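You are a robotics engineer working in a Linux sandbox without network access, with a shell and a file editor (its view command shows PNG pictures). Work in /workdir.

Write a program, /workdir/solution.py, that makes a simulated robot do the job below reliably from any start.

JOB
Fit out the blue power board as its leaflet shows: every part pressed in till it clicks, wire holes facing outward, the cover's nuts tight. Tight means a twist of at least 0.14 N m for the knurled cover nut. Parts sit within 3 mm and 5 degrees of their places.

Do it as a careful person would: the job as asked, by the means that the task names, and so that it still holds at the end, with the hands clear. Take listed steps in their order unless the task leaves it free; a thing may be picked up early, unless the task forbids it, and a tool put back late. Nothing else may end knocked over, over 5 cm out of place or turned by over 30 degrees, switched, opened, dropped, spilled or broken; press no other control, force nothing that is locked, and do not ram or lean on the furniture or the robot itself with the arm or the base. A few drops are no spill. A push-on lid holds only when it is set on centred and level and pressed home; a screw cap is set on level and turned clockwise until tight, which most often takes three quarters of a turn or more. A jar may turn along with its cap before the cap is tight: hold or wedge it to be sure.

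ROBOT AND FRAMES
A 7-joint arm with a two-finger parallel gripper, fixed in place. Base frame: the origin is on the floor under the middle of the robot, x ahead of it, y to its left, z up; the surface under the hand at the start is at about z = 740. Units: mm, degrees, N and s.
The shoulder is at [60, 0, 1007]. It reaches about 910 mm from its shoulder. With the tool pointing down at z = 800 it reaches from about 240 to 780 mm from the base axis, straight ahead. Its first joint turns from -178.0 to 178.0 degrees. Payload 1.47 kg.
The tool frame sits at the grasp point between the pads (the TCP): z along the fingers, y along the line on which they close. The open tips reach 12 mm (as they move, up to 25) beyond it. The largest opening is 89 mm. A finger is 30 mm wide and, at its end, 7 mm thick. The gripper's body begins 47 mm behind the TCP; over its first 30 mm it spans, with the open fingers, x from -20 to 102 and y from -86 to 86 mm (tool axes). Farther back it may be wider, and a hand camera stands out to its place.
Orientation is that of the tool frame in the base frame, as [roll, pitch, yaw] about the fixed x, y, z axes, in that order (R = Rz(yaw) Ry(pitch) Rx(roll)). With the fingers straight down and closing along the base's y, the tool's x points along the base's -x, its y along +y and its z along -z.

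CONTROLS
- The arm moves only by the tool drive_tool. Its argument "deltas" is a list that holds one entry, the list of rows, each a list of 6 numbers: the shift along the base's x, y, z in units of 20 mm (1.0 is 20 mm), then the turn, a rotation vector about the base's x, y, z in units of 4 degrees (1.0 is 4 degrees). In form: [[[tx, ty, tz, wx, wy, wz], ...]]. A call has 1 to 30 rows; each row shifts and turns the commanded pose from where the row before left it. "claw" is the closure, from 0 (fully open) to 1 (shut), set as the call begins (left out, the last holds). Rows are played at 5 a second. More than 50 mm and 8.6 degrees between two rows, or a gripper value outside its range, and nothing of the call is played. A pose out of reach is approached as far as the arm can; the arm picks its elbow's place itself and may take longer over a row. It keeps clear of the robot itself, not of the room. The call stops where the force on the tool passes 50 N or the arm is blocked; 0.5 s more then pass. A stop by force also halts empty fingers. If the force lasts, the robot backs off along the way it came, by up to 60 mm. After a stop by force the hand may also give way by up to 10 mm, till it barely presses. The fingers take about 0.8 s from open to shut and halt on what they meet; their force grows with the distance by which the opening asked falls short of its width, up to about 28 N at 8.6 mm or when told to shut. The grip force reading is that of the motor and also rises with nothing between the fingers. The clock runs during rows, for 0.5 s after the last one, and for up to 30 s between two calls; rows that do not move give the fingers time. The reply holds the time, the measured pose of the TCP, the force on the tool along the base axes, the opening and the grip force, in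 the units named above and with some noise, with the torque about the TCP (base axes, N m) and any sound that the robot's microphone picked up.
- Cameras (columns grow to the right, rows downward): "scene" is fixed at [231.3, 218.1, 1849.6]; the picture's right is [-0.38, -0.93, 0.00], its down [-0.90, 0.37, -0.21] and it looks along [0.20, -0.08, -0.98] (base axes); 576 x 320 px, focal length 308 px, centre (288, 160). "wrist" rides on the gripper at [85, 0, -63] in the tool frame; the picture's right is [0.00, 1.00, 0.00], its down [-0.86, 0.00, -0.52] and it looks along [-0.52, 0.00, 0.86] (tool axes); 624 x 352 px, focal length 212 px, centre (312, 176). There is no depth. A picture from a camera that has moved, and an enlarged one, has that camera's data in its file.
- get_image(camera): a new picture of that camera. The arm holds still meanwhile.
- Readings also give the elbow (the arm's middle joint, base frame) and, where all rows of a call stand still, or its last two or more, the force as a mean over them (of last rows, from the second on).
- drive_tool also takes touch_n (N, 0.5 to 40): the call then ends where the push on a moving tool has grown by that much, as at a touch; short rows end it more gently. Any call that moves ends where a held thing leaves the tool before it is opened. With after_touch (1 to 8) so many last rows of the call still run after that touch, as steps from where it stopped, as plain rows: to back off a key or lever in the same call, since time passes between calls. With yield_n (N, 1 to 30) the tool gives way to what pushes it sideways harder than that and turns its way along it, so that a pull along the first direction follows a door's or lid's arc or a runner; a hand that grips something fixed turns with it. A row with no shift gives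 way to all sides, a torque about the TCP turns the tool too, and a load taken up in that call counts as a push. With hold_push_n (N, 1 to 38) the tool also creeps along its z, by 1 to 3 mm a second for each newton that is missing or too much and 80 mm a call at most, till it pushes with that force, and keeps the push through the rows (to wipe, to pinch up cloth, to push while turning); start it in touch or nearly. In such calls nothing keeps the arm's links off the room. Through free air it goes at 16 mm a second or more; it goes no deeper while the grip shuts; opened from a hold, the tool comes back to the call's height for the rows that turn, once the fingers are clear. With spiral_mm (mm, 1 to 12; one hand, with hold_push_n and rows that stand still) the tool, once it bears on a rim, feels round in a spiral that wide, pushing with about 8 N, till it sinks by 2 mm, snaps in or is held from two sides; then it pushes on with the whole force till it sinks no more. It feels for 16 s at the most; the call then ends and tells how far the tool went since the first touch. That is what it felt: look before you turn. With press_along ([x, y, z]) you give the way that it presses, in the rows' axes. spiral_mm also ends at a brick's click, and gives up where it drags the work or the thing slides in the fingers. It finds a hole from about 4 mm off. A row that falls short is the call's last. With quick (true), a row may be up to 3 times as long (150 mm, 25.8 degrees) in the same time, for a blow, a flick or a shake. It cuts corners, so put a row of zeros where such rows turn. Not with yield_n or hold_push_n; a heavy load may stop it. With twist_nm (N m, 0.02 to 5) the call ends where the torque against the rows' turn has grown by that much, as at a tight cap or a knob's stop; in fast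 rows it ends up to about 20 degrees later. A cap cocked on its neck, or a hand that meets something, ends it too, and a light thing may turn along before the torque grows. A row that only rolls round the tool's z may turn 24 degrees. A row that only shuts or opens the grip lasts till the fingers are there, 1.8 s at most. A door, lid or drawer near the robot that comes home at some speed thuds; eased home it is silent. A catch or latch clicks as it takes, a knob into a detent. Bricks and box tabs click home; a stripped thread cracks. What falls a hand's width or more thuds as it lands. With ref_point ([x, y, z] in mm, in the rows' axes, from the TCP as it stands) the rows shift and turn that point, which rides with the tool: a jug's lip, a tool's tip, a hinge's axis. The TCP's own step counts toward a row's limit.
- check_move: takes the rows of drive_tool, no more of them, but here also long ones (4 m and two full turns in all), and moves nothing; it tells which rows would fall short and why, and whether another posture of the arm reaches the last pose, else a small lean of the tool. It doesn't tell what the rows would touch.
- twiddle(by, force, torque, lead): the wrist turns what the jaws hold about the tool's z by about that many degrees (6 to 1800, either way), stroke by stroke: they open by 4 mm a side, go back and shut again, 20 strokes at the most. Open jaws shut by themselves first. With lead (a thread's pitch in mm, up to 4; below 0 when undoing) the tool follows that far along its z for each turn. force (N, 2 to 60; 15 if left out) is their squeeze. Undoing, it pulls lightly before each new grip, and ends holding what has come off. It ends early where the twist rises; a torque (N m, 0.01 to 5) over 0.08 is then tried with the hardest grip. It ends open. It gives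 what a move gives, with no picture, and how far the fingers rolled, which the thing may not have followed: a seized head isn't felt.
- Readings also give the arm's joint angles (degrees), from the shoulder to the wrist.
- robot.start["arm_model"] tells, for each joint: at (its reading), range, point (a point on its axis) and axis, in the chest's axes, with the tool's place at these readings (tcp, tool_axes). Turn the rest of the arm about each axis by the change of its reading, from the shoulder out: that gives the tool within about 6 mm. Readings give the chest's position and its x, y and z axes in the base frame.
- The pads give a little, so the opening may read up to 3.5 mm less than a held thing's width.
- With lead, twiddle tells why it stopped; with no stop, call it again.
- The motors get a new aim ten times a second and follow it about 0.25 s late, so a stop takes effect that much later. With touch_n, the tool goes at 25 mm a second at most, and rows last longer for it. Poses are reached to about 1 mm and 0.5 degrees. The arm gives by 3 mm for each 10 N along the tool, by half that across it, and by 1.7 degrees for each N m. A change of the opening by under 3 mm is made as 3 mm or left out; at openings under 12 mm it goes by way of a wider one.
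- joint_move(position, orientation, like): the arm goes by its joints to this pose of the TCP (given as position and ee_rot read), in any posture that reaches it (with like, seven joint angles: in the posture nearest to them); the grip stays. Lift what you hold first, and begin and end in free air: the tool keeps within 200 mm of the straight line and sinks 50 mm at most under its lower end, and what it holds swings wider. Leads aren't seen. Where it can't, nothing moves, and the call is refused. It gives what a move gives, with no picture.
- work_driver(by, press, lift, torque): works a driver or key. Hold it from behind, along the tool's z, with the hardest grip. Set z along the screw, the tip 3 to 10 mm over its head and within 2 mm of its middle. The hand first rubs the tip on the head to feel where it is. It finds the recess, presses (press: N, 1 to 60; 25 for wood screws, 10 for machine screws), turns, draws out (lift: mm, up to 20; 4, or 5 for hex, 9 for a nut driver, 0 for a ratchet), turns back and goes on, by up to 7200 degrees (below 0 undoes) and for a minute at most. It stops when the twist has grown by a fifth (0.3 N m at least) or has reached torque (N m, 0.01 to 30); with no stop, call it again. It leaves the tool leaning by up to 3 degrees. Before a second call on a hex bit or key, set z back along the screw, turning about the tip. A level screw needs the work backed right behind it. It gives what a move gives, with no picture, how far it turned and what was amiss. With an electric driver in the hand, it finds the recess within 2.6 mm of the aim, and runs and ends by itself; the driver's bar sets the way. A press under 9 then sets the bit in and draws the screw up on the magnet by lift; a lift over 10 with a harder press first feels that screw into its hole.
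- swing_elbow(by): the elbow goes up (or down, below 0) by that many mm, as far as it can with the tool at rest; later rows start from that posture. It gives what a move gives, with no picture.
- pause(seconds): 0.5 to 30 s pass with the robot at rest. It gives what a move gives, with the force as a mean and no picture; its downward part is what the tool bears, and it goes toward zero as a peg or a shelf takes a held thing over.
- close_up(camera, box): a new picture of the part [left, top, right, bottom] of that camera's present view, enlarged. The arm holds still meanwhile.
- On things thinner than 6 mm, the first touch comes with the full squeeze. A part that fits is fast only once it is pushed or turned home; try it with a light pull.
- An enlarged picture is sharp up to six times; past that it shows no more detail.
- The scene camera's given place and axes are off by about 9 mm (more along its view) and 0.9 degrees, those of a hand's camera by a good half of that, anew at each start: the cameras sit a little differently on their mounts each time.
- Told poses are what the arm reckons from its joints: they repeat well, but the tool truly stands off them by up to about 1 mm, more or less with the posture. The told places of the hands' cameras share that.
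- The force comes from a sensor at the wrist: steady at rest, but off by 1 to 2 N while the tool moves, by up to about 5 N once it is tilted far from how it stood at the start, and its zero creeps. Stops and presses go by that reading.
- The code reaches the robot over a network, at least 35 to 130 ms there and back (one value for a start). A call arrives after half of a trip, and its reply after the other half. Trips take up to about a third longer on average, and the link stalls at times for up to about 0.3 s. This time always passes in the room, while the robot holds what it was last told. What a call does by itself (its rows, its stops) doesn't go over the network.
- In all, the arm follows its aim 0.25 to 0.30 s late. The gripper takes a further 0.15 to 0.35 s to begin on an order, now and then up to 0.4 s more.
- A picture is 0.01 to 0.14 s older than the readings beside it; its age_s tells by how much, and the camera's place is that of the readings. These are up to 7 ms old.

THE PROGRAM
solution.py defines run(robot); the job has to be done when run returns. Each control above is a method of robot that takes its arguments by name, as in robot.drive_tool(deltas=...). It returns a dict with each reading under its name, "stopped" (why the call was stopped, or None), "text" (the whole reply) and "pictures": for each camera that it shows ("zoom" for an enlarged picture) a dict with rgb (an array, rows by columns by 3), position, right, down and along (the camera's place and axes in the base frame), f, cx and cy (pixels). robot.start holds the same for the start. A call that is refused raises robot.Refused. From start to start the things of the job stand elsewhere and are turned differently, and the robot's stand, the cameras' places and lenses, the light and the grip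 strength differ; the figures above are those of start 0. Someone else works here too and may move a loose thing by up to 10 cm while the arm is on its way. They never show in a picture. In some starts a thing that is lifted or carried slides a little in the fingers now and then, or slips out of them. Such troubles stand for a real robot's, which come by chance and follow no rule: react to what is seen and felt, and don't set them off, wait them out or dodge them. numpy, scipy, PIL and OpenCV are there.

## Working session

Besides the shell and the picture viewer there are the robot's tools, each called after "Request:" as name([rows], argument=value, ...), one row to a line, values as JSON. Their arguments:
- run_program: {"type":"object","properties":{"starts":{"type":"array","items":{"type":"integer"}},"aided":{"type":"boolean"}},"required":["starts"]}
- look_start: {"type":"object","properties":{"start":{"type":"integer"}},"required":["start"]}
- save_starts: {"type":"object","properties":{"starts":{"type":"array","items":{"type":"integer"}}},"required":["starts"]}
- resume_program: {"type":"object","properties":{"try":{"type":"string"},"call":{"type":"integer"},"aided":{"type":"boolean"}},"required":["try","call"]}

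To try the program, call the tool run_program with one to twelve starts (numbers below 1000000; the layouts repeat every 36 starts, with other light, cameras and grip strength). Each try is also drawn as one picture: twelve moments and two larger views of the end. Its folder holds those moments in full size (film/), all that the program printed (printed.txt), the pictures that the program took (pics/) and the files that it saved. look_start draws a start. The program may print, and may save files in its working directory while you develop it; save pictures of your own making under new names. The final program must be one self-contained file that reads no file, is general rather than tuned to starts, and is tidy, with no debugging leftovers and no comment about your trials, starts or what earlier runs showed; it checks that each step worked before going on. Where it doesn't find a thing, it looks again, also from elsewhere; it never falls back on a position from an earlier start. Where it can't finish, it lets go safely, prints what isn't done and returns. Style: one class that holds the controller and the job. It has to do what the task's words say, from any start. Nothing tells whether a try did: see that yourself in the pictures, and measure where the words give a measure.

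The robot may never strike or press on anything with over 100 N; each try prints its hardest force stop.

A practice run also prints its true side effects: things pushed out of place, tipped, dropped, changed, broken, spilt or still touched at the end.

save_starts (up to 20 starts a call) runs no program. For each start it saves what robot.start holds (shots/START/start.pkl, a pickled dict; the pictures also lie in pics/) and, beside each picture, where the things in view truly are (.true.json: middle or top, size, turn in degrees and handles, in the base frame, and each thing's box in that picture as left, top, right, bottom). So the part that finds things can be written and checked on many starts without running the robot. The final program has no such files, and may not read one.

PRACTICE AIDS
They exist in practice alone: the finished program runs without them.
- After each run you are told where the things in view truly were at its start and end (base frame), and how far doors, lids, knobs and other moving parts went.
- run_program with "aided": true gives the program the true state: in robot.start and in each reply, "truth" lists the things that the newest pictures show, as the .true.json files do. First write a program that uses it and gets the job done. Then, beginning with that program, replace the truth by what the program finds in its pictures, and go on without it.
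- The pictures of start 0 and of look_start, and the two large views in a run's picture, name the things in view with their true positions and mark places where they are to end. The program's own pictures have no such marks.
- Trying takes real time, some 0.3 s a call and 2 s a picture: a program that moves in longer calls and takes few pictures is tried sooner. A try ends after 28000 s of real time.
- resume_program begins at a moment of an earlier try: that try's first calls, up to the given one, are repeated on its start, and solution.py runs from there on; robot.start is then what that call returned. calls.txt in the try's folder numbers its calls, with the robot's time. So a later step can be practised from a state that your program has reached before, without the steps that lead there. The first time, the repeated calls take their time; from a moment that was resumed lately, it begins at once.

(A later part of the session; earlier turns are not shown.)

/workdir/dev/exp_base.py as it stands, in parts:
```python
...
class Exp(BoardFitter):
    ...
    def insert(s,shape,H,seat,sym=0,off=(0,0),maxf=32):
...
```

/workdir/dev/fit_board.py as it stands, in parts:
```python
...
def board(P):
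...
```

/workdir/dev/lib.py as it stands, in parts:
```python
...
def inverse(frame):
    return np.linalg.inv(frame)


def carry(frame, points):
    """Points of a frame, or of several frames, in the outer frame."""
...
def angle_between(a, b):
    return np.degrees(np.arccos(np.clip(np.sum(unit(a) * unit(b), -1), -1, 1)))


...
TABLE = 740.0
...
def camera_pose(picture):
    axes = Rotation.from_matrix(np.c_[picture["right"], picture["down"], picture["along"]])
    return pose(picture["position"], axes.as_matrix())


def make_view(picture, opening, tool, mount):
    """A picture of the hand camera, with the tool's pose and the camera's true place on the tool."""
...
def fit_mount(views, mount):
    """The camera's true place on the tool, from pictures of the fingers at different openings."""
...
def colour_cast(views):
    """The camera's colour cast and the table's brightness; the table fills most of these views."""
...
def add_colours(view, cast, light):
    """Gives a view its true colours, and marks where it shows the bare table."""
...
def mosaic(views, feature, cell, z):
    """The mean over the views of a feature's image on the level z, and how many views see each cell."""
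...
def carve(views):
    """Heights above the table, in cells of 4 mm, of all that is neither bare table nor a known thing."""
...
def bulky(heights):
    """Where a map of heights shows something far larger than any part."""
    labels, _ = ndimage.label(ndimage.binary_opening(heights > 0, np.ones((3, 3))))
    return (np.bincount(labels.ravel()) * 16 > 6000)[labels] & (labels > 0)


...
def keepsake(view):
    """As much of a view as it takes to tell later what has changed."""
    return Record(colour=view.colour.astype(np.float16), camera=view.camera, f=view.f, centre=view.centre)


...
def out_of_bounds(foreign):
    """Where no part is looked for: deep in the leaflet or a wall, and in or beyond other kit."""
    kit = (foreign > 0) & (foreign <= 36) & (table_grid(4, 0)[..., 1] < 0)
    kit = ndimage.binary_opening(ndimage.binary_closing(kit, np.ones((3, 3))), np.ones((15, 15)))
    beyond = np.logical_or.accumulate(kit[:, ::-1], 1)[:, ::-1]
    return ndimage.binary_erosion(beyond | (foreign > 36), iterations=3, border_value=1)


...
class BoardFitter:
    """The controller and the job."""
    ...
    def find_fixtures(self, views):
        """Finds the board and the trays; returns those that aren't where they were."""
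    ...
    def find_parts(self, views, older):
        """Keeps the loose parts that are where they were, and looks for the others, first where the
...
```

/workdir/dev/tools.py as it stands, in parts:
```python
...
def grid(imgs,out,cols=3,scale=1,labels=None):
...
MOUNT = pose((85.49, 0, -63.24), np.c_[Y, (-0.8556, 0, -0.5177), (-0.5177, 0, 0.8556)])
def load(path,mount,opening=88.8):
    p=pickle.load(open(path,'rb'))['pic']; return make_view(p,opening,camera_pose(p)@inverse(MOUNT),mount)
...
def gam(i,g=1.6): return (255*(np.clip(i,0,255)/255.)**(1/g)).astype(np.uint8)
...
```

View /workdir/runs/031_start182/film.png

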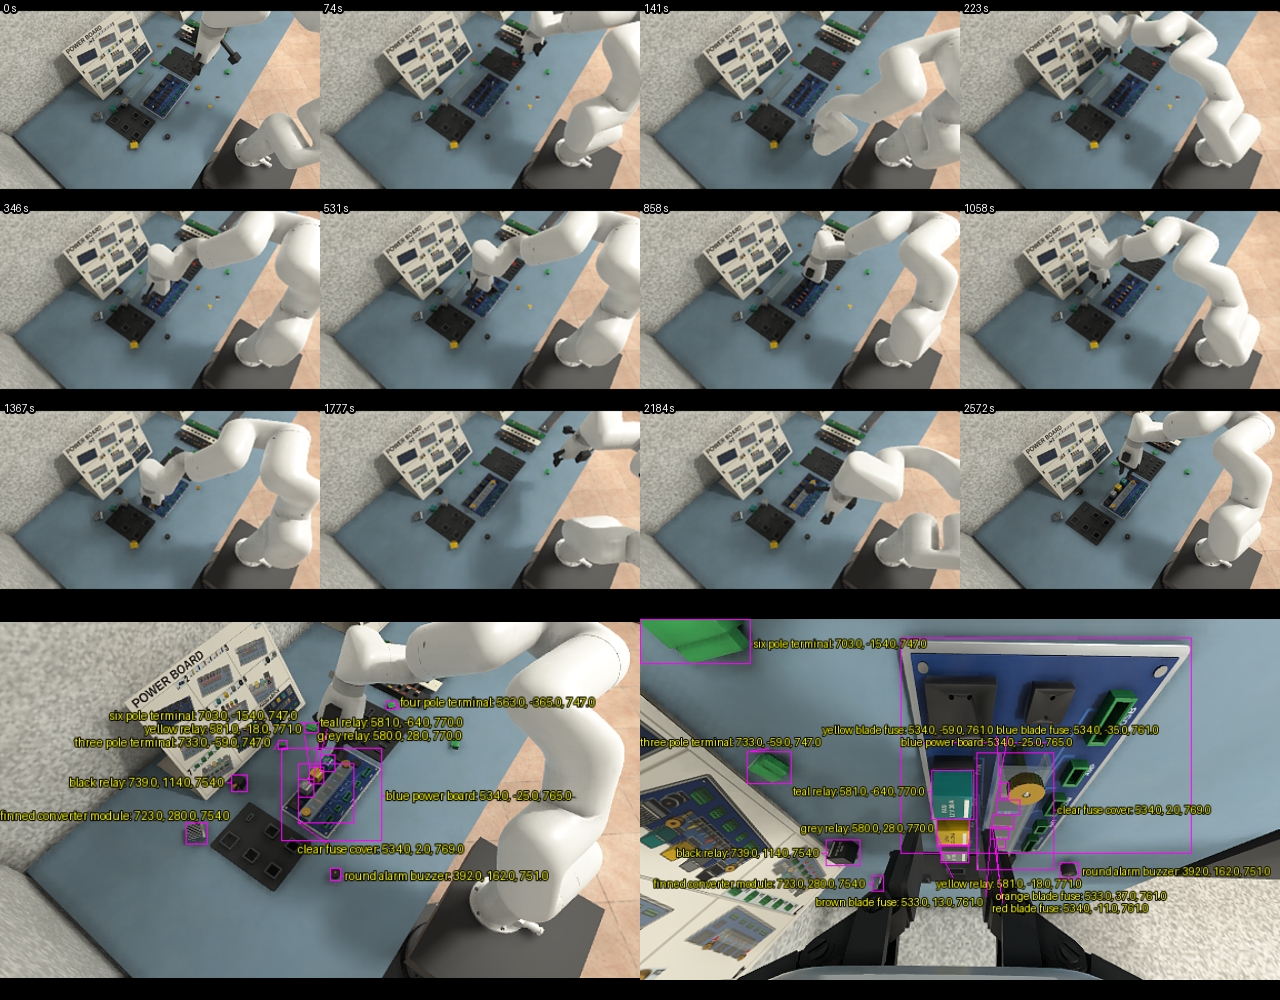

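```bash
cd /workdir/runs; cat 031_start182/pics/881_zoom.json; echo; head -70 031_start182/calls.txt | awk '{printf "%s:%s ",$1,$4}'; echo; ls 031_start182/pics | grep png | sort -n | head -40 | tr '\n' ' '; cat /workdir/dev/src/d_w_colour.py; sed -n 1,50p /workdir/dev/src/d_view.py; grep -n "def survey_stations" -A14 /workdir/dev/src/*.py;  grep -n "def viewing_pose" -A12 /workdir/dev/src/*.py
```

```text
{"position": [314.5, -306.8, 893.4], "right": [-0.4507, 0.8926, -0.0029], "down": [0.7085, 0.3598, 0.6071], "along": [0.543, 0.2716, -0.7946], "f": 932.2, "cx": 285.6, "cy": 259.5, "age_s": 0.1}
1:joint_move 2:joint_move 3:drive_tool 4:close_up 5:drive_tool 6:close_up 7:drive_tool 8:close_up 9:joint_move 10:joint_move 11:close_up 12:joint_move 13:close_up 14:joint_move 15:close_up 16:joint_move 17:close_up 18:joint_move 19:close_up 20:joint_move 21:close_up 22:joint_move 23:close_up 24:joint_move 25:close_up 26:joint_move 27:close_up 28:joint_move 29:close_up 30:joint_move 31:close_up 32:joint_move 33:close_up 34:joint_move 35:close_up 36:joint_move 37:close_up 38:joint_move 39:close_up 40:joint_move 41:close_up 42:joint_move 43:close_up 44:joint_move 45:close_up 46:joint_move 47:close_up 48:joint_move 49:close_up 50:joint_move 51:close_up 52:joint_move 53:drive_tool 54:close_up 55:drive_tool 56:close_up 57:drive_tool 58:close_up 59:joint_move 60:close_up 61:joint_move 62:close_up 63:joint_move 64:joint_move 65:close_up 66:joint_move 67:close_up 68:joint_move 69:joint_move 70:close_up 
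000_scene.png 000_wrist.png 005_zoom.png 007_zoom.png 009_zoom.png 013_zoom.png 015_zoom.png 017_zoom.png 020_zoom.png 022_zoom.png 024_zoom.png 026_zoom.png 029_zoom.png 031_zoom.png 033_zoom.png 035_zoom.png 038_zoom.png 040_zoom.png 042_zoom.png 044_zoom.png 047_zoom.png 049_zoom.png 051_zoom.png 053_zoom.png 056_zoom.png 058_zoom.png 062_zoom.png 064_zoom.png 067_zoom.png 069_zoom.png 071_zoom.png 075_zoom.png 078_zoom.png 081_zoom.png 084_zoom.png 086_zoom.png 088_zoom.png 091_zoom.png 094_zoom.png 097_zoom.png # ---------------------------------------------------------------- colours

# Red and blue against green, and the brightness against the table's, all as logarithms.
PALETTE = {"purple": (0.32, 0.56, 0.05), "orange": (0.57, -0.71, 0.36), "brown": (0.31, -0.31, -0.21),
           "red": (1.09, -0.09, 0.24), "blue": (-0.5, 0.5, 0.19), "yellow": (0.16, -1.35, 0.42),
           "teal": (-0.97, -0.02, -0.05), "green": (-0.79, -0.53, 0.16), "brass": (0.26, -0.9, 0.3),
           "grey": (-0.03, 0.01, -0.15), "black": (0.0, 0.0, -1.1)}
TABLE_TINT = np.array([0.82, 1.0, 1.11], np.float32)


def colour_cast(views):
    """The camera's colour cast and the table's brightness; the table fills most of these views."""
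    smooth = np.vstack([view.colour[::4, ::4][length(view.dx[::4, ::4]) + length(view.dy[::4, ::4]) < 5 * view.grain]
                        for view in views])
    smooth = smooth[smooth[:, 1] > 60]
    tints = smooth / smooth[:, 1:2]
    tint = np.median(tints, 0)
    for reach in (0.12, 0.06, 0.03):
        tint = np.median(tints[length(tints - tint) < reach], 0)
    return (tint / TABLE_TINT).astype(np.float32), float(np.median(smooth[length(tints - tint) < 0.06, 1]))


def chroma_of(rgb):
    """Red and blue against green, whatever the brightness."""
    logs = np.log(rgb + 10)
    return logs[..., ::2] - logs[..., 1:2]


def add_colours(view, cast, light):
    """Gives a view its true colours, and marks where it shows the bare table."""
    view.colour /= cast
    view.chroma = chroma_of(view.colour)
    view.tinge = cv2.GaussianBlur(view.chroma - chroma_of(view.colour[..., 1:2] * TABLE_TINT), (0, 0), 1.0)
    like = length(view.tinge) < 0.085
    view.light = float(np.median(view.colour[..., 1][like])) if like.mean() > 0.15 else light
    view.bare = like & (view.colour[..., 1] > 0.3 * view.light)
    view.likeness, view.backdrop, view.explained = {}, np.zeros(like.shape, np.uint8), np.zeros(like.shape, np.uint8)
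    return view


def paint(image, view, points, value):
    """Fills the outline of these points in an image of the view's size."""
    pixels, depth = project(view, points)
    if (depth > 15).any():
        hull = cv2.convexHull(np.clip(pixels[depth > 15] * 4, -20000, 20000).astype(np.int32))
        cv2.fillConvexPoly(image, hull, value, shift=2)
    return image


def open_mask(view):
    """Where the view isn't blocked by the hand."""
    if view.open is None:
        mask = np.ones(view.rgb.shape[:2], np.uint8)
        for box in hand_boxes(round(view.opening, 1)):
            paint(mask, view, carry(view.tool, box_points(box + [[-1], [1]], 6)), 0)
        view.open = mask > 0
    return view.open


def tone_of(colour):
    """A number for each colour that shows against the others; all greys are one."""
    return list(PALETTE).index("black" if colour in ("grey", None) else colour) + 1


def add_backdrop(view, things):
    """Marks the known things in a view: where they show, which edges are theirs, and what they hide."""
    view.likeness, view.screens = {}, []
    view.backdrop[:], view.explained[:] = 0, 0
    for thing in things:
        shape, frame = thing.shape, thing.frame
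        middle, depth = project(view, frame[:3, 3])
        if (np.abs(middle - view.centre) > view.size / 2 + view.f / depth * np.abs(shape.boxes).max() * 1.5).any():
            continue
        view.screens.append((frame, shape.boxes))
        for k, box in enumerate(shape.boxes):
            paint(view.backdrop, view, carry(frame, box_corners(box + [[-0.7], [0.7]])),
                  tone_of(shape.colours.get(k) if shape is BOARD else thing.colour))
        index, points, _ = seen_edges(shape, carry(inverse(frame), view.camera[:3, 3]))
        half = shape.tangent[index] * shape.span[index, None] / 2
        pixels, depths = project(view, carry(frame, np.stack([points - half, points + half], 1).reshape(-1, 3)))
        lines = np.round(pixels).astype(np.int32).reshape(-1, 2, 2)[(depths.reshape(-1, 2) > 20).all(1)]
        cv2.polylines(view.explained, list(lines), False, 1, int(round(min(12, 1 + 1.4 * view.f / depth))))
    return view


def likeness(view, colour):
    """How well each pixel fits a colour: 0 to 1, and a half where the backdrop has that colour too."""
    if colour not in view.likeness:
        wanted = np.array(PALETTE[colour][:2], np.float32)
        strength = length(wanted)
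        if strength > 0.1:
            nearest = np.clip(view.chroma @ wanted / strength ** 2, 0.5, 1.35 if strength < 0.6 else 1.8)
            width = 0.08 + 0.1 * strength * np.maximum(nearest, 1)
            like = 1 / (1 + (length(view.chroma - nearest[..., None] * wanted) / width) ** 4)
            like *= np.clip(length(view.tinge) / 0.12 - 0.8, 0, 1)
        else:
            like = 1 / (1 + (length(view.chroma) / 0.16) ** 4) * ~view.bare
        masked = (view.backdrop == tone_of(colour)) & ((colour != "grey") | (view.colour[..., 1] < 0.65 * view.light))
        view.likeness = dict(list(view.likeness.items())[-1:])  # only the last two colours are kept
        view.likeness[colour] = np.where(masked, np.minimum(like, 0.52), like).astype(np.float32)
    return view.likeness[colour]


# ---------------------------------------------------------------- pictures and edge fitting

def camera_pose(picture):
    axes = Rotation.from_matrix(np.c_[picture["right"], picture["down"], picture["along"]])
    return pose(picture["position"], axes.as_matrix())


def make_view(picture, opening, tool, mount):
    """A picture of the hand camera, with the tool's pose and the camera's true place on the tool."""
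    rgb = np.asarray(picture["rgb"], np.uint8)
    soft = cv2.GaussianBlur(rgb.astype(np.float32), (0, 0), 0.9)
    level = cv2.GaussianBlur(soft.mean(2), (0, 0), 2.0)[..., None] + 25
    dx = cv2.Sobel(soft, cv2.CV_32F, 1, 0, scale=1 / 8) / level
    dy = cv2.Sobel(soft, cv2.CV_32F, 0, 1, scale=1 / 8) / level
    grain = max(0.002, float(np.percentile(length(dx[::3, ::3]), 35)))
    return Record(rgb=rgb, colour=soft, dx=dx, dy=dy, grain=grain, tool=tool, camera=tool @ mount,
                  opening=opening, f=float(picture["f"]), size=np.array(rgb.shape[1::-1]),
                  centre=np.array([picture["cx"], picture["cy"]]) - 0.5, screens=[], open=None, ridge=None)


def project(view, points):
    """Pixels and depths of points of the base frame."""
    local = (points - view.camera[:3, 3]) @ view.camera[:3, :3]
    depth = np.maximum(local[..., 2], 1.0)
    return local[..., :2] / depth[..., None] * view.f + view.centre, depth


def rays(view, pixels):
    local = (np.asarray(pixels, float) - view.centre) / view.f
    return unit(np.concatenate([local, np.ones(local.shape[:-1] + (1,))], -1)) @ view.camera[:3, :3].T


def on_level(view, pixels, z):
    """Where the rays of these pixels meet the level z."""
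    ray, eye = rays(view, pixels), view.camera[:3, 3]
    return eye + ray * ((z - eye[2]) / np.minimum(ray[..., 2], -1e-3))[..., None]


def sample(image, pixels):
    pixels = np.asarray(pixels, np.float32)
    flat = pixels.reshape(1, -1, 2) if pixels.ndim != 3 else pixels
    if not flat.size:
        return np.zeros(pixels.shape[:-1] + image.shape[2:], image.dtype)
    out = cv2.remap(image, flat[..., 0], flat[..., 1], cv2.INTER_LINEAR, borderMode=cv2.BORDER_REPLICATE)
    return out.reshape(pixels.shape[:-1] + image.shape[2:])


def in_sight(view, points, margin=3, hand=True):
    """Which points are in the picture and neither behind the hand nor behind a known thing."""
    pixels, depth = project(view, points)
/workdir/dev/src/f_arm.py:93:def survey_stations(aside):
/workdir/dev/src/f_arm.py-94-    """Camera places and the points that they look at, to and fro over the table; aside is in degrees."""
/workdir/dev/src/f_arm.py-95-    rings = [(340, 440, (-50, -25, 0, 25, 50)), (490, 500, (46, 23, 0, -23, -46)),
/workdir/dev/src/f_arm.py-96-             (630, 560, (-45, -27, -9, 9, 27, 45)), (780, 600, (36, 18, 0, -18, -36))]
/workdir/dev/src/f_arm.py-97-    for reach, stand, bearings in rings:
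/workdir/dev/src/f_arm.py-98-        for bearing in bearings:
/workdir/dev/src/f_arm.py-99-            eye = turn(Z * (bearing + aside))[:, 0] * stand + Z * (TABLE + 335)
/workdir/dev/src/f_arm.py-100-            eye[1] = np.clip(eye[1], -350, 350)
/workdir/dev/src/f_arm.py-101-            yield eye, turn(Z * (bearing + aside))[:, 0] * reach + Z * TABLE, bearing + aside
/workdir/dev/src/f_arm.py-102-
/workdir/dev/src/f_arm.py-103-
/workdir/dev/src/f_arm.py:86:def viewing_pose(mount, eye, point, yaw):
/workdir/dev/src/f_arm.py-87-    """The tool's pose, with its camera side toward that bearing, that has the camera look at a point."""
/workdir/dev/src/f_arm.py-88-    back = (eye - point) @ turn(Z * yaw)
/workdir/dev/src/f_arm.py-89-    rotation = turn(Z * yaw) @ turn(Y * np.clip(np.degrees(np.arctan2(back[0], back[2])) - 26, -42, 45)) @ DOWN
/workdir/dev/src/f_arm.py-90-    return pose(eye - rotation @ mount[:3, 3], rotation)
/workdir/dev/src/f_arm.py-91-
/workdir/dev/src/f_arm.py-92-
/workdir/dev/src/f_arm.py-93-def survey_stations(aside):
/workdir/dev/src/f_arm.py-94-    """Camera places and the points that they look at, to and fro over the table; aside is in degrees."""
/workdir/dev/src/f_arm.py-95-    rings = [(340, 440, (-50, -25, 0, 25, 50)), (490, 500, (46, 23, 0, -23, -46)),
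/workdir/dev/src/f_arm.py-96-             (630, 560, (-45, -27, -9, 9, 27, 45)), (780, 600, (36, 18, 0, -18, -36))]
/workdir/dev/src/f_arm.py-97-    for reach, stand, bearings in rings:
/workdir/dev/src/f_arm.py-98-        for bearing in bearings:
```

View /workdir/runs/031_start188/film.png

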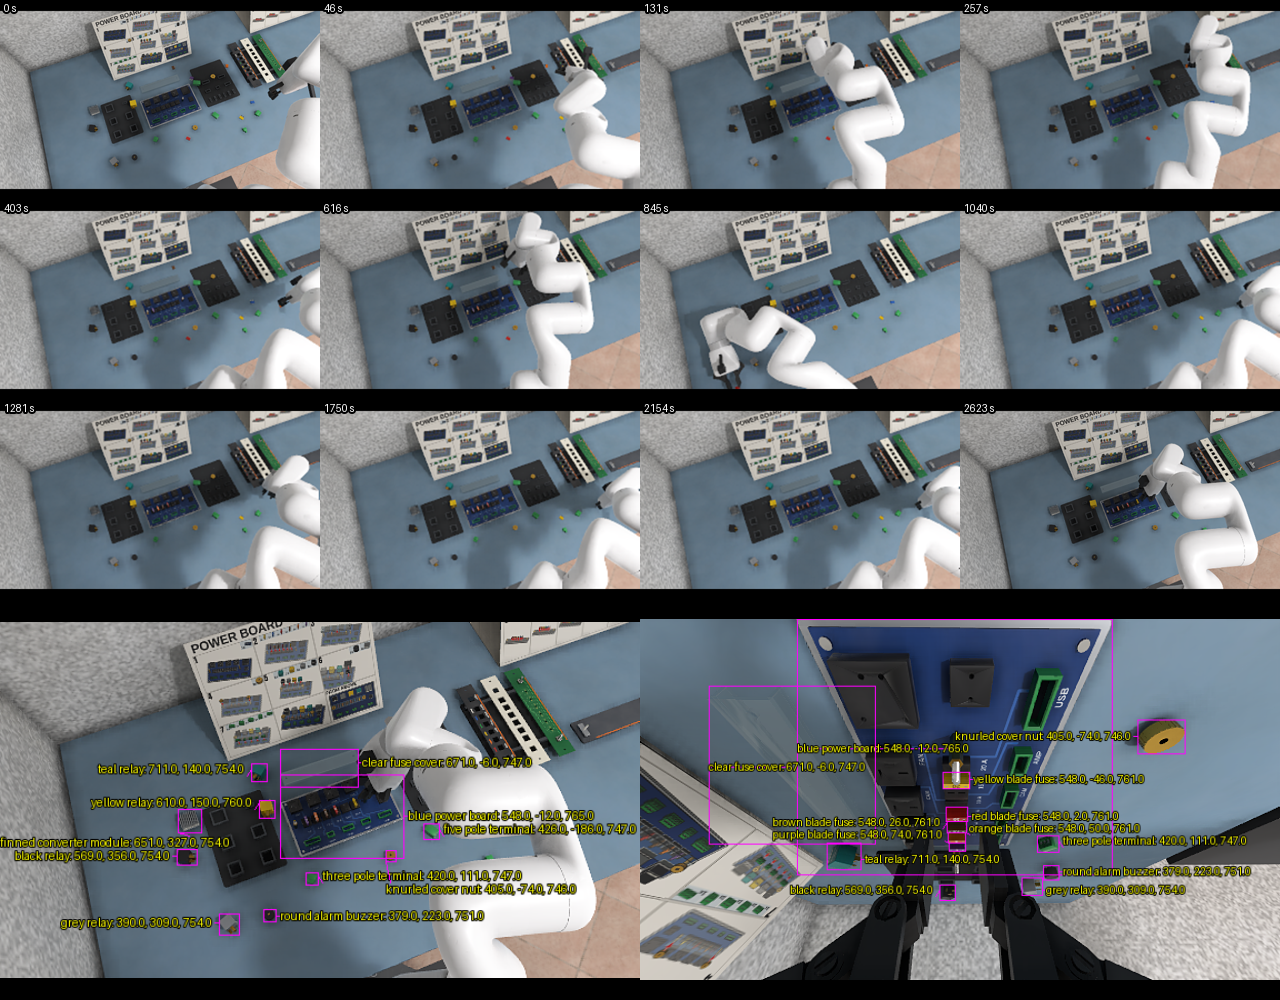

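View /workdir/runs/031_start189/film.png

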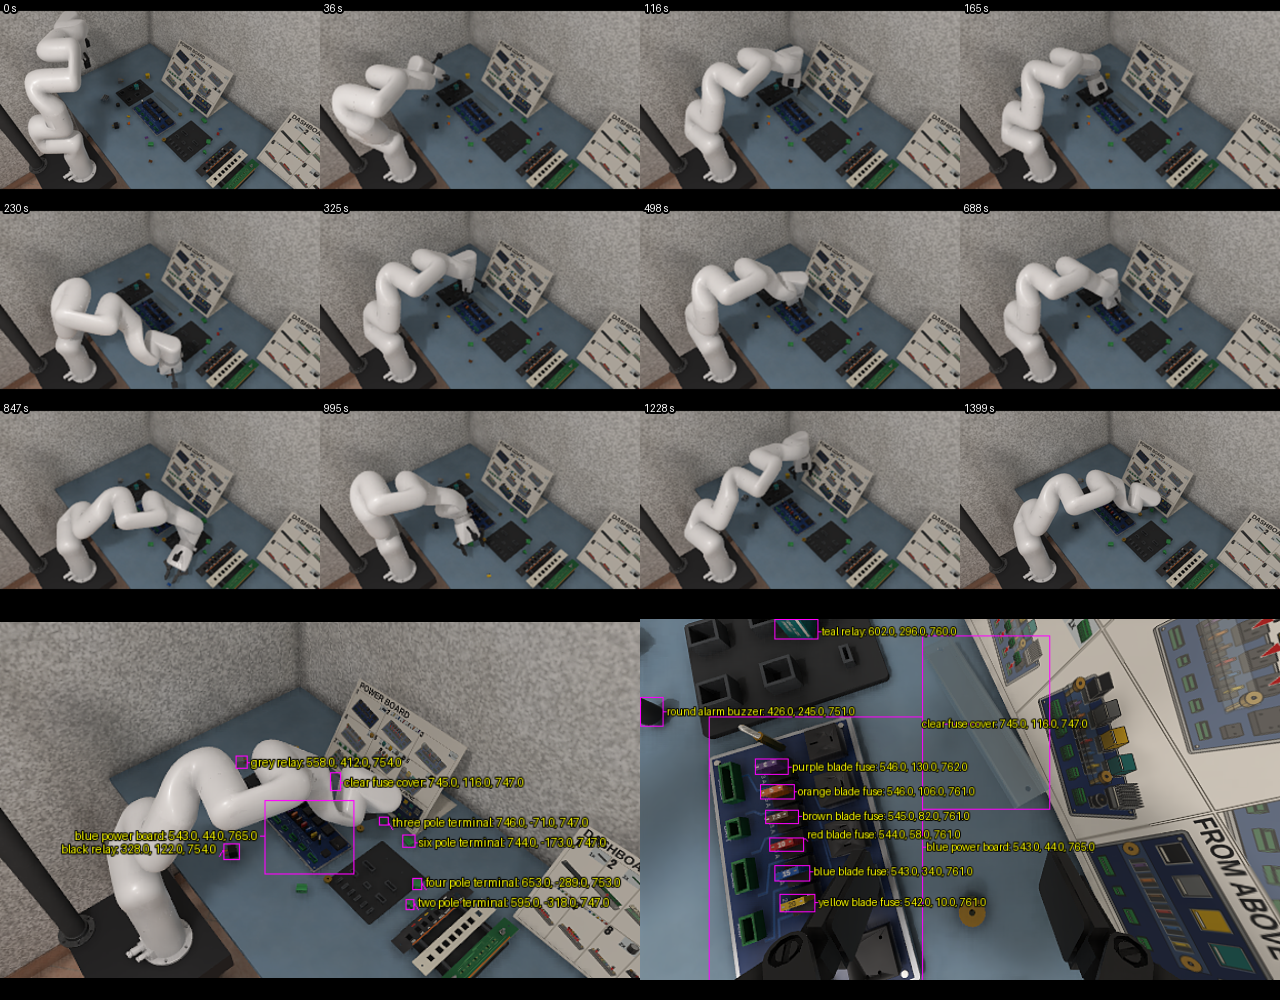

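View /workdir/runs/031_start198/film.png

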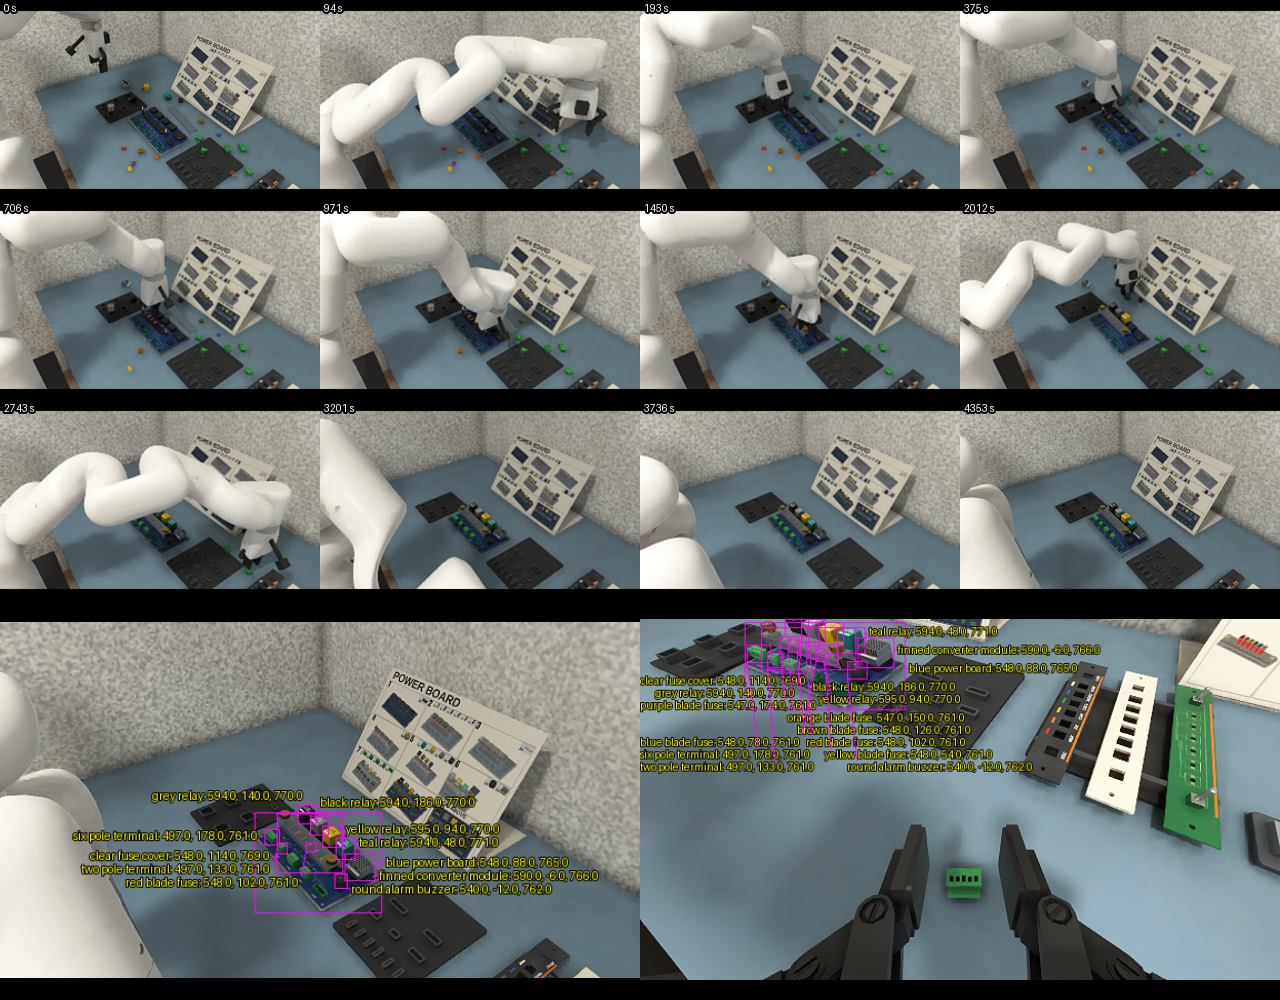

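```bash
cd /workdir/dev; cat > /tmp/lp.py <<'E'
import sys,json; sys.path.insert(0,'/workdir/dev')
from tools import *
def pics(run):
    calls=[l.split() for l in open(f'/workdir/runs/{run}/calls.txt')]
    cs=[(int(c[0]),float(c[1])) for c in calls if c[3] in('close_up','get_image')]
    fs=sorted([f for f in glob.glob(f'/workdir/runs/{run}/pics/*.png') if not os.path.basename(f).startswith('000')],key=lambda f:int(os.path.basename(f).split('_')[0]))
    assert len(cs)==len(fs),(len(cs),len(fs))
    return [(c,t,f) for (c,t),f in zip(cs,fs)]
def pic(f):
    p=json.load(open(f[:-4]+'.json')); p['rgb']=cv2.imread(f)[...,::-1].copy(); return p
def told(run):
    p=pic(f'/workdir/runs/{run}/pics/000_wrist.png'); return p
if __name__=='__main__':
    run,t0,t1=sys.argv[1],float(sys.argv[2]),float(sys.argv[3]); ims=[];lab=[]
    for c,t,f in pics(run):
        if t0<t<t1:
            p=pic(f); tool=camera_pose(p)@inverse(MOUNT)
            ims.append(gam(cv2.resize(p['rgb'],(312,176),interpolation=cv2.INTER_AREA),1.2)); lab.append(f"{c} {t:.0f}s {tool[:3,3].round().astype(int)} t{angle_between(tool[:3,2],-Z):.0f}")
    grid(ims[:30],sys.argv[4],5,1,lab)
E
export OMP_NUM_THREADS=1; python3 /tmp/lp.py 031_start188 890 1200 /tmp/a.png; python3 /tmp/lp.py 031_start198 3150 3500 /tmp/b.png
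```

```text
(no output)
```

View /tmp/a.png

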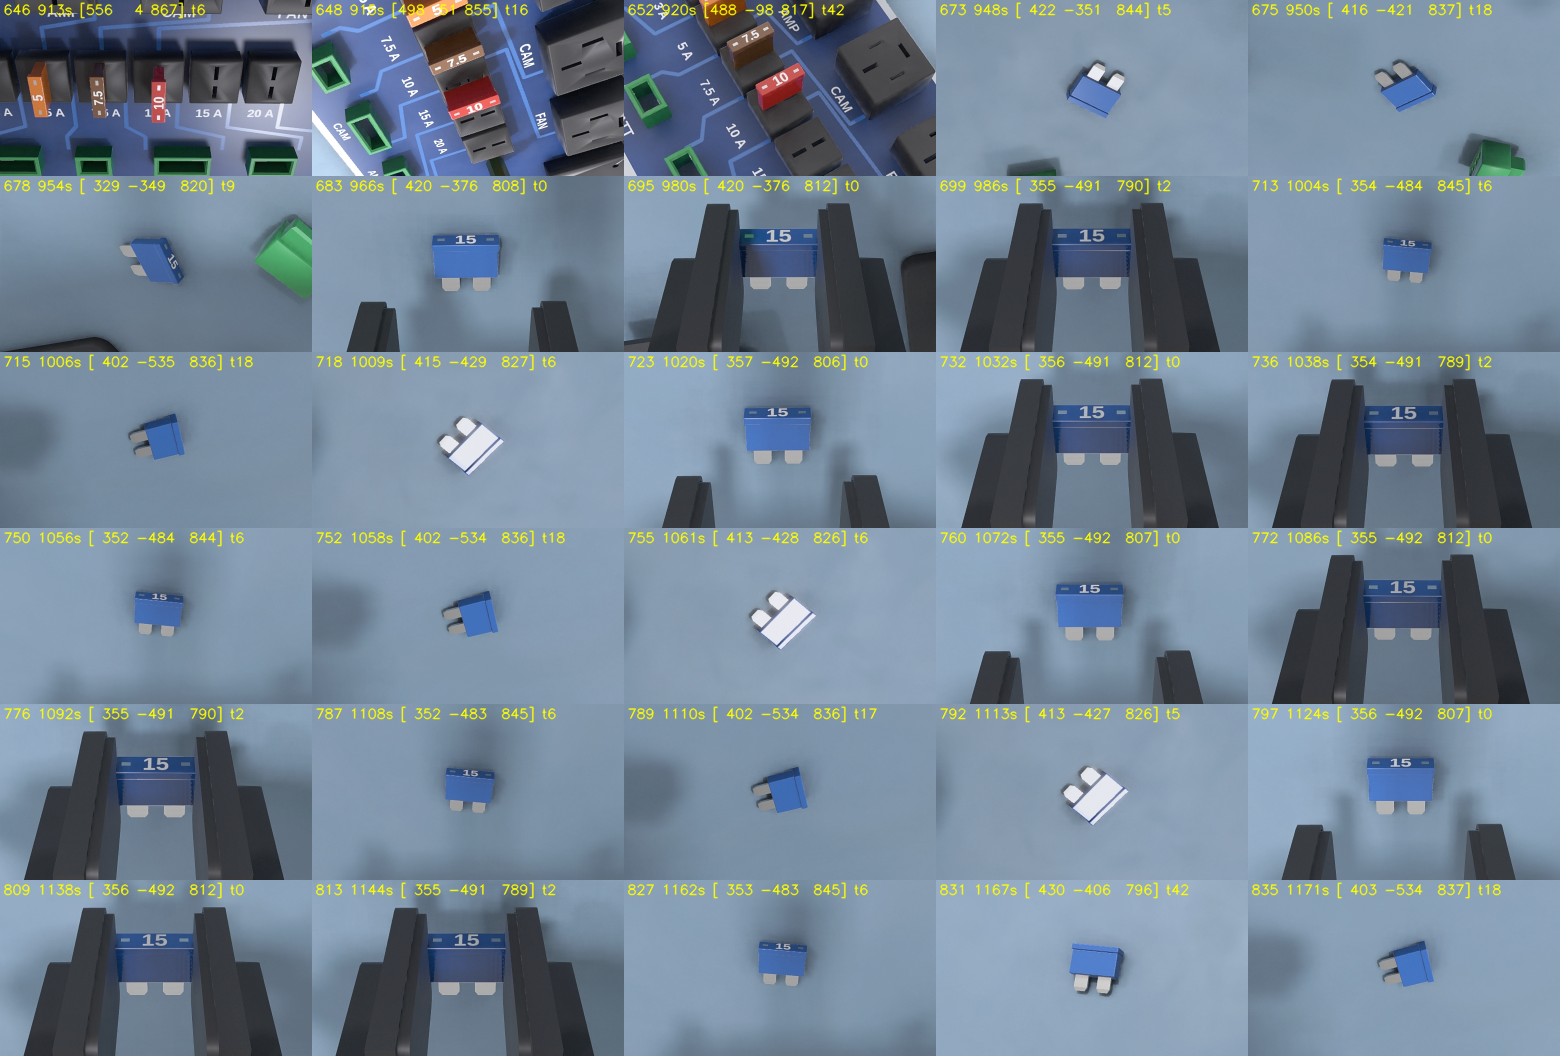

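View /tmp/b.png

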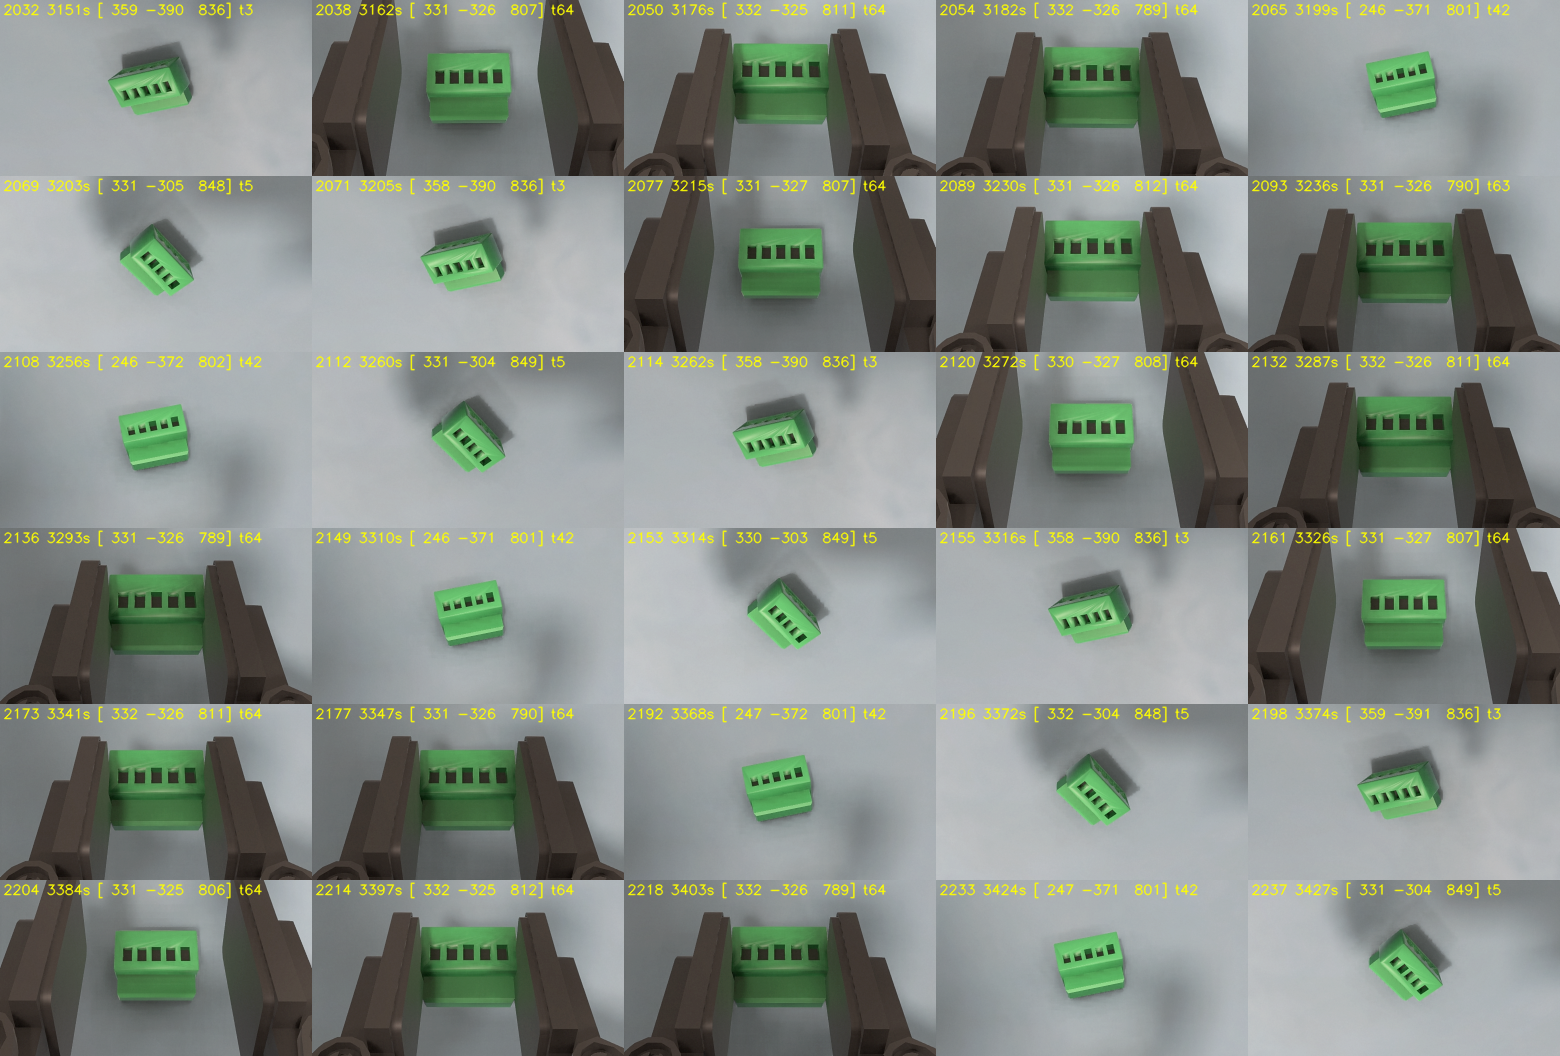

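Request:
save_starts(starts=[182,188,189,198,186])

```text
shots/182: start.pkl, pics/000_scene.true.json, pics/000_wrist.true.json
shots/188: start.pkl, pics/000_scene.true.json, pics/000_wrist.true.json
shots/189: start.pkl, pics/000_scene.true.json, pics/000_wrist.true.json
shots/198: start.pkl, pics/000_scene.true.json, pics/000_wrist.true.json
shots/186: start.pkl, pics/000_scene.true.json, pics/000_wrist.true.json
```

```bash
nproc; cat /tmp/mon.sh; tail -n 100 /tmp/mon.txt | awk 'NR%6==0' | cut -c1-200; cd /workdir/runs; for s in 182 186 188 189 190 198; do stat -c '%n %y' 031_start$s/printed.txt 031_start$s/pics/000_wrist.png| cut -c1-70; done; cat /workdir/dev/src/f_arm.py | sed -n 1,85p; cat /workdir/dev/st.py
```

```text
2
while true; do echo "$(date +%T) $(free -m | awk 'NR==2{print $3}') $(ps -eo rss,cputimes,comm --sort=-rss | awk 'NR>1 && $1>150000{printf "%d/%d ", $1/1024,$2}')"; sleep 120; done
09:05:27 820 528/395 
09:17:27 820 528/398 
09:29:28 814 528/401 
09:41:28 811 528/404 
09:53:28 813 528/408 
10:05:28 811 528/410 
10:17:28 364 
10:29:28 3270 540/62 532/75 532/60 531/66 529/76 495/68 
10:41:29 454 
10:53:29 3194 529/116 528/79 527/95 523/87 482/118 482/84 
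11:05:29 3226 530/178 528/140 527/161 524/156 517/246 504/170 
11:17:29 2719 530/223 528/173 528/184 524/233 481/388 
11:29:29 2333 555/498 528/210 528/231 512/428 
11:41:29 1828 534/310 528/267 512/493 
11:53:29 1331 539/385 512/550 
12:05:30 1331 539/453 512/683 
031_start182/printed.txt 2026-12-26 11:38:25.649150398 +0000
031_start182/pics/000_wrist.png 1970-01-01 00:00:00.000000000 +0000
031_start186/printed.txt 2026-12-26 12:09:51.010893883 +0000
031_start186/pics/000_wrist.png 1970-01-01 00:00:00.000000000 +0000
031_start188/printed.txt 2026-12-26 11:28:01.164642956 +0000
031_start188/pics/000_wrist.png 1970-01-01 00:00:00.000000000 +0000
031_start189/printed.txt 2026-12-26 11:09:15.709066740 +0000
031_start189/pics/000_wrist.png 1970-01-01 00:00:00.000000000 +0000
031_start190/printed.txt 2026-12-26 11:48:26.126701099 +0000
031_start190/pics/000_wrist.png 1970-01-01 00:00:00.000000000 +0000
031_start198/printed.txt 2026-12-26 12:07:25.047984742 +0000
031_start198/pics/000_wrist.png 1970-01-01 00:00:00.000000000 +0000
# ---------------------------------------------------------------- the arm's kinematics

DOWN = np.diag([1.0, -1.0, -1.0])


def hand_down(yaw):
    """The fingers straight down, with the camera toward that bearing."""
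    return turn(Z * yaw) @ DOWN


def bearing_of(point):
    return np.degrees(np.arctan2(point[..., 1], point[..., 0]))


def wrapped(angle):
    return (angle + 180) % 360 - 180


def arm_record(start):
    model = start["arm_model"]
    chest = pose(start["chest position"], np.array(start["chest axes"], float).T)
    return Record(at=np.array(model["at"]), limits=np.array(model["range"]), points=carry(chest, model["point"]),
                  axes=unit(np.array(model["axis"]) @ chest[:3, :3].T),
                  tool=chest @ pose(model["tcp"], Rotation.from_matrix(np.array(model["tool_axes"]).T).as_matrix()))


def forward(arm, joints):
    """For rows of joint angles: the tool's poses, and each joint's point and axis."""
    frame, points, axes = np.tile(np.eye(4), (len(joints), 1, 1)), [], []
    for k in range(7):
        points.append(carry(frame, arm.points[k]))
        axes.append(frame[:, :3, :3] @ arm.axes[k])
        rotation = turn((joints[:, k, None] - arm.at[k]) * arm.axes[k])
        frame = frame @ pose(arm.points[k] - rotation @ arm.points[k], rotation)
    return frame @ arm.tool, np.stack(points, 1), np.stack(axes, 1)


def postures(arm, tools):
    """Joint angles with the elbow up for these tool poses, and which of them the arm takes with ease."""
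    wrist = tools[:, :3, 3] - 247 * tools[:, :3, 2]
    bearing = bearing_of(wrist)
    local = np.swapaxes(turn(Z * bearing[:, None]), 1, 2) @ tools[:, :3, :3]
    joints = np.tile([0.0, 0, 0, 125, 0, 55, 0], (len(tools), 1))
    joints[:, 0] = bearing
    joints[:, 6] = -np.degrees(np.arctan2(local[:, 1, 0] + local[:, 0, 1], local[:, 0, 0] - local[:, 1, 1]))
    freedom = np.array([1, 1, 0.02, 1, 0.6, 1, 1])
    for step in range(30):
        frame, points, axes = forward(arm, joints)
        twist = np.radians(turn_vector(tools[:, :3, :3] @ np.swapaxes(frame[:, :3, :3], 1, 2)))
        error = np.c_[tools[:, :3, 3] - frame[:, :3, 3], 200 * twist]
        if step == 29 or length(error).max() < 0.2:
            break
        rows = np.concatenate([np.cross(axes, frame[:, None, :3, 3] - points), 200 * axes], 2) * freedom[:, None]
        square = np.swapaxes(rows, 1, 2) @ rows + np.eye(6) * 150
        change = np.degrees(rows @ np.linalg.solve(square, error[..., None]))[..., 0] * freedom
        joints += change * np.minimum(1, 25 / (np.abs(change).max(1, keepdims=True) + 1e-9))
        joints[:, 3] = np.maximum(joints[:, 3], 30)
    joints[:, 6] = wrapped(joints[:, 6])
    room = np.minimum(joints - arm.limits[:, 0], arm.limits[:, 1] - joints).min(1)
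    return joints, (length(error) < 1.5) & (room > 5) & (np.abs(joints[:, 4]) < 110)


def bent_to(arm, joints, position):
    """The posture with the same wrist that has the TCP at this position."""
    joints = joints.copy()
    for _ in range(12):
        frame, points, axes = forward(arm, joints[None])
        rows = np.cross(axes[0], frame[0, :3, 3] - points[0])[[0, 1, 3]]
        change = np.linalg.solve(rows @ rows.T + np.eye(3) * 900, rows @ (position - frame[0, :3, 3]))
        joints[[0, 1, 3]] += np.clip(np.degrees(change), -15, 15)
        joints = np.clip(joints, arm.limits[:, 0] + 2, arm.limits[:, 1] - 2)
    return joints


def joint_route(arm, first, last, depth=3):
    """Postures that lead to the last one, so that the TCP keeps near an even arc round the base."""
    a, middle, b = forward(arm, np.array([first, (first + last) / 2, last]))[0][:, :3, 3]
    wanted = (a + b) / 2
    wanted[:2] *= (length(a[:2]) + length(b[:2])) / 2 / length(wanted[:2])
    if depth == 0 or length(middle - wanted) < 35 and middle[2] > wanted[2] - 12 and np.abs(last - first)[0] < 70:
        return [last]
    via = bent_to(arm, (first + last) / 2, wanted)
    return joint_route(arm, first, via, depth - 1) + joint_route(arm, via, last, depth - 1)


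from tools import *
def state(run,call):
    d=pickle.load(open(glob.glob(f'/workdir/runs/{run}*/s{call:04d}.pkl')[0],'rb')); P={p.name:p for s in job_parts() for p in s}
    F=[Record(name=n,shape=sh,frame=d['frames'][n],colour=None) for n,sh in (("board", BOARD), ("small tray", SMALL_TRAY), ("relay tray", RELAY_TRAY))]
    for p in P.values(): p.frame=d['frames'][p.name]; p.fitted=p.name in d['fitted']
    arm=arm_record({**pickle.load(open('/workdir/shots/0/start.pkl','rb')),**{k:v for k,v in d['start'].items() if k!='pictures'}})
    def scene(*ab): return Record(arm=arm,joints=np.array([0,0,0,120,0,60,0.]),fixtures=F,terrain=make_terrain([t for t in F+list(P.values()) if t.frame is not None and not any(t is a for a in ab)],d['foreign'].astype(np.float32)))
    return P,scene,d
```

```bash
cd /workdir/dev; cat > /tmp/rp.py <<'E'
import sys; sys.path.insert(0,'/tmp'); sys.path.insert(0,'/workdir/dev')
from lp import *
import lib
class Fake:
    Refused=RuntimeError
    def __init__(s,k): s.start=pickle.load(open(f'/workdir/shots/{k}/start.pkl','rb'))
def view(s,f,opening=88.8):
    p=pic(f); tool=camera_pose(p)@inverse(s.told); return make_view(p,opening,tool,s.mount)
def surveys(P):
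    out=[];i=0; F=[json.load(open(f[:-4]+'.json')) for _,_,f in P]
    g=[abs(q['position'][2]-1075)<6 for q in F]
    while i<len(P):
        if all(g[i:i+20]) and len(g[i:i+20])==20: out.append(i); i+=20
        else: i+=1
    return out
def begin(run,k,nsurv=1):
    s=BoardFitter(Fake(k)); P=pics(run); S=surveys(P)
    s.mount,s.mount_quality=fit_mount([view(s,P[i][2],o) for i,o in enumerate((16,50,88.8))],s.told)
    s.P,s.S=P,S
    return s
def resurvey(s,i,first=False):
    views=[view(s,f) for _,_,f in s.P[i:i+20]]
    s.cast=s.cast or colour_cast(views)
    s.find_fixtures([add_colours(v,*s.cast) for v in views]); s.find_parts(views,s.first_views if first else [])
    if not s.first_views: s.first_views=[keepsake(v) for v in views]
    s.stale=False; return views
def report(s): print('; '.join(f"{p.name} {None if p.frame is None else carry(p.frame,p.shape.middle).round().astype(int)}" for p in s.parts if not p.fitted))
def save(s,n): pickle.dump(dict(frames={t.name:t.frame for t in s.fixtures+s.parts},foreign=s.foreign,cast=s.cast,mount=s.mount),open(f'/tmp/st{n}.pkl','wb'))
def restore(run,k,n):
    s=BoardFitter(Fake(k)); s.P=pics(run); s.S=surveys(s.P); d=pickle.load(open(f'/tmp/st{n}.pkl','rb'))
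    for t in s.fixtures+s.parts: t.frame=d['frames'][t.name]
    s.foreign,s.cast,s.mount=d['foreign'],d['cast'],d['mount']; return s
def part(s,n): return [p for p in s.parts if p.name==n][0]
def fitted(s,upto):
    for p in s.parts:
        if p.name==upto: break
        p.fitted,p.frame=True,s.board.frame@p.seat
def show(s,views,out):
    m=mosaic(views,lambda v:v.colour,2,TABLE+2)[0]; im=gam(m,1.3); f=np.kron(s.foreign,np.ones((2,2))); 
    for msk,c in ((f>0,(255,0,255)),(np.kron(out_of_bounds(s.foreign),np.ones((2,2)))>0,(255,0,0)),(np.kron(bulky(carve(views)),np.ones((2,2)))>0,(0,255,255))):
        e=msk^ndimage.binary_erosion(msk); im[e]=c
    cv2.imwrite(out,cv2.resize(im[::-1,::-1,::-1],None,fx=1.6,fy=1.6))
if __name__=='__main__':
    k=int(sys.argv[1]); run=f'031_start{k}'; s=begin(run,k); print(k,'surveys',[(i,s.P[i][1]) for i in s.S],'q',s.mount_quality)
    V=resurvey(s,s.S[0]); report(s); save(s,k); show(s,V,f'/tmp/m{k}.png')
E
export OMP_NUM_THREADS=1 OPENBLAS_NUM_THREADS=1; (python3 /tmp/rp.py 182; python3 /tmp/rp.py 188; ) > /tmp/o1 2>&1 & (python3 /tmp/rp.py 189; python3 /tmp/rp.py 198) > /tmp/o2 2>&1; wait; cat /tmp/o1 /tmp/o2
```

```text
182 surveys [] q 0.9108953417155844
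Traceback (most recent call last):
  File "/tmp/rp.py", line 45, in <module>
    V=resurvey(s,s.S[0]); report(s); save(s,k); show(s,V,f'/tmp/m{k}.png')
                 ~~~^^^
IndexError: list index out of range
188 surveys [(3, 13.2)] q 0.9394500062041682
purple fuse [ 643 -161  746]; orange fuse [ 644 -352  743]; brown fuse [ 735 -105  741]; red fuse [375 -27 742]; blue fuse [ 426 -375  742]; yellow fuse [ 374 -293  743]; cover [673  -3 748]; left nut [ 609 -259  753]; right nut [406 -73 747]; black relay [570 356 753]; grey relay [390 309 754]; yellow relay [609 151 761]; teal relay [710 141 754]; buzzer [379 224 750]; module [650 326 759]; 6 pole terminal [ 608 -172  756]; 2 pole terminal [ 313 -274  747]; 4 pole terminal [ 362 -369  748]; 3 pole terminal [420 112 748]; 5 pole terminal [ 426 -185  747]
189 surveys [] q 0.4602727365687117
Traceback (most recent call last):
  File "/tmp/rp.py", line 45, in <module>
    V=resurvey(s,s.S[0]); report(s); save(s,k); show(s,V,f'/tmp/m{k}.png')
                 ~~~^^^
IndexError: list index out of range
198 surveys [(3, 13.4), (225, 2357.1), (297, 2893.4)] q 0.3847590091604206
purple fuse [378  -8 746]; orange fuse [464 -33 744]; brown fuse [ 630 -243  747]; red fuse [385  76 744]; blue fuse [730 -80 742]; yellow fuse [359 -23 743]; cover [670  81 748]; left nut [726  15 747]; right nut [427  20 747]; black relay [557 311 764]; grey relay [447 312 762]; yellow relay [665 368 753]; teal relay [710 234 753]; buzzer [743 179 749]; module [597 456 756]; 6 pole terminal [ 748 -185  748]; 2 pole terminal [ 617 -116  755]; 4 pole terminal [650 -54 748]; 3 pole terminal [ 680 -269  747]; 5 pole terminal [ 694 -157  753]
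```

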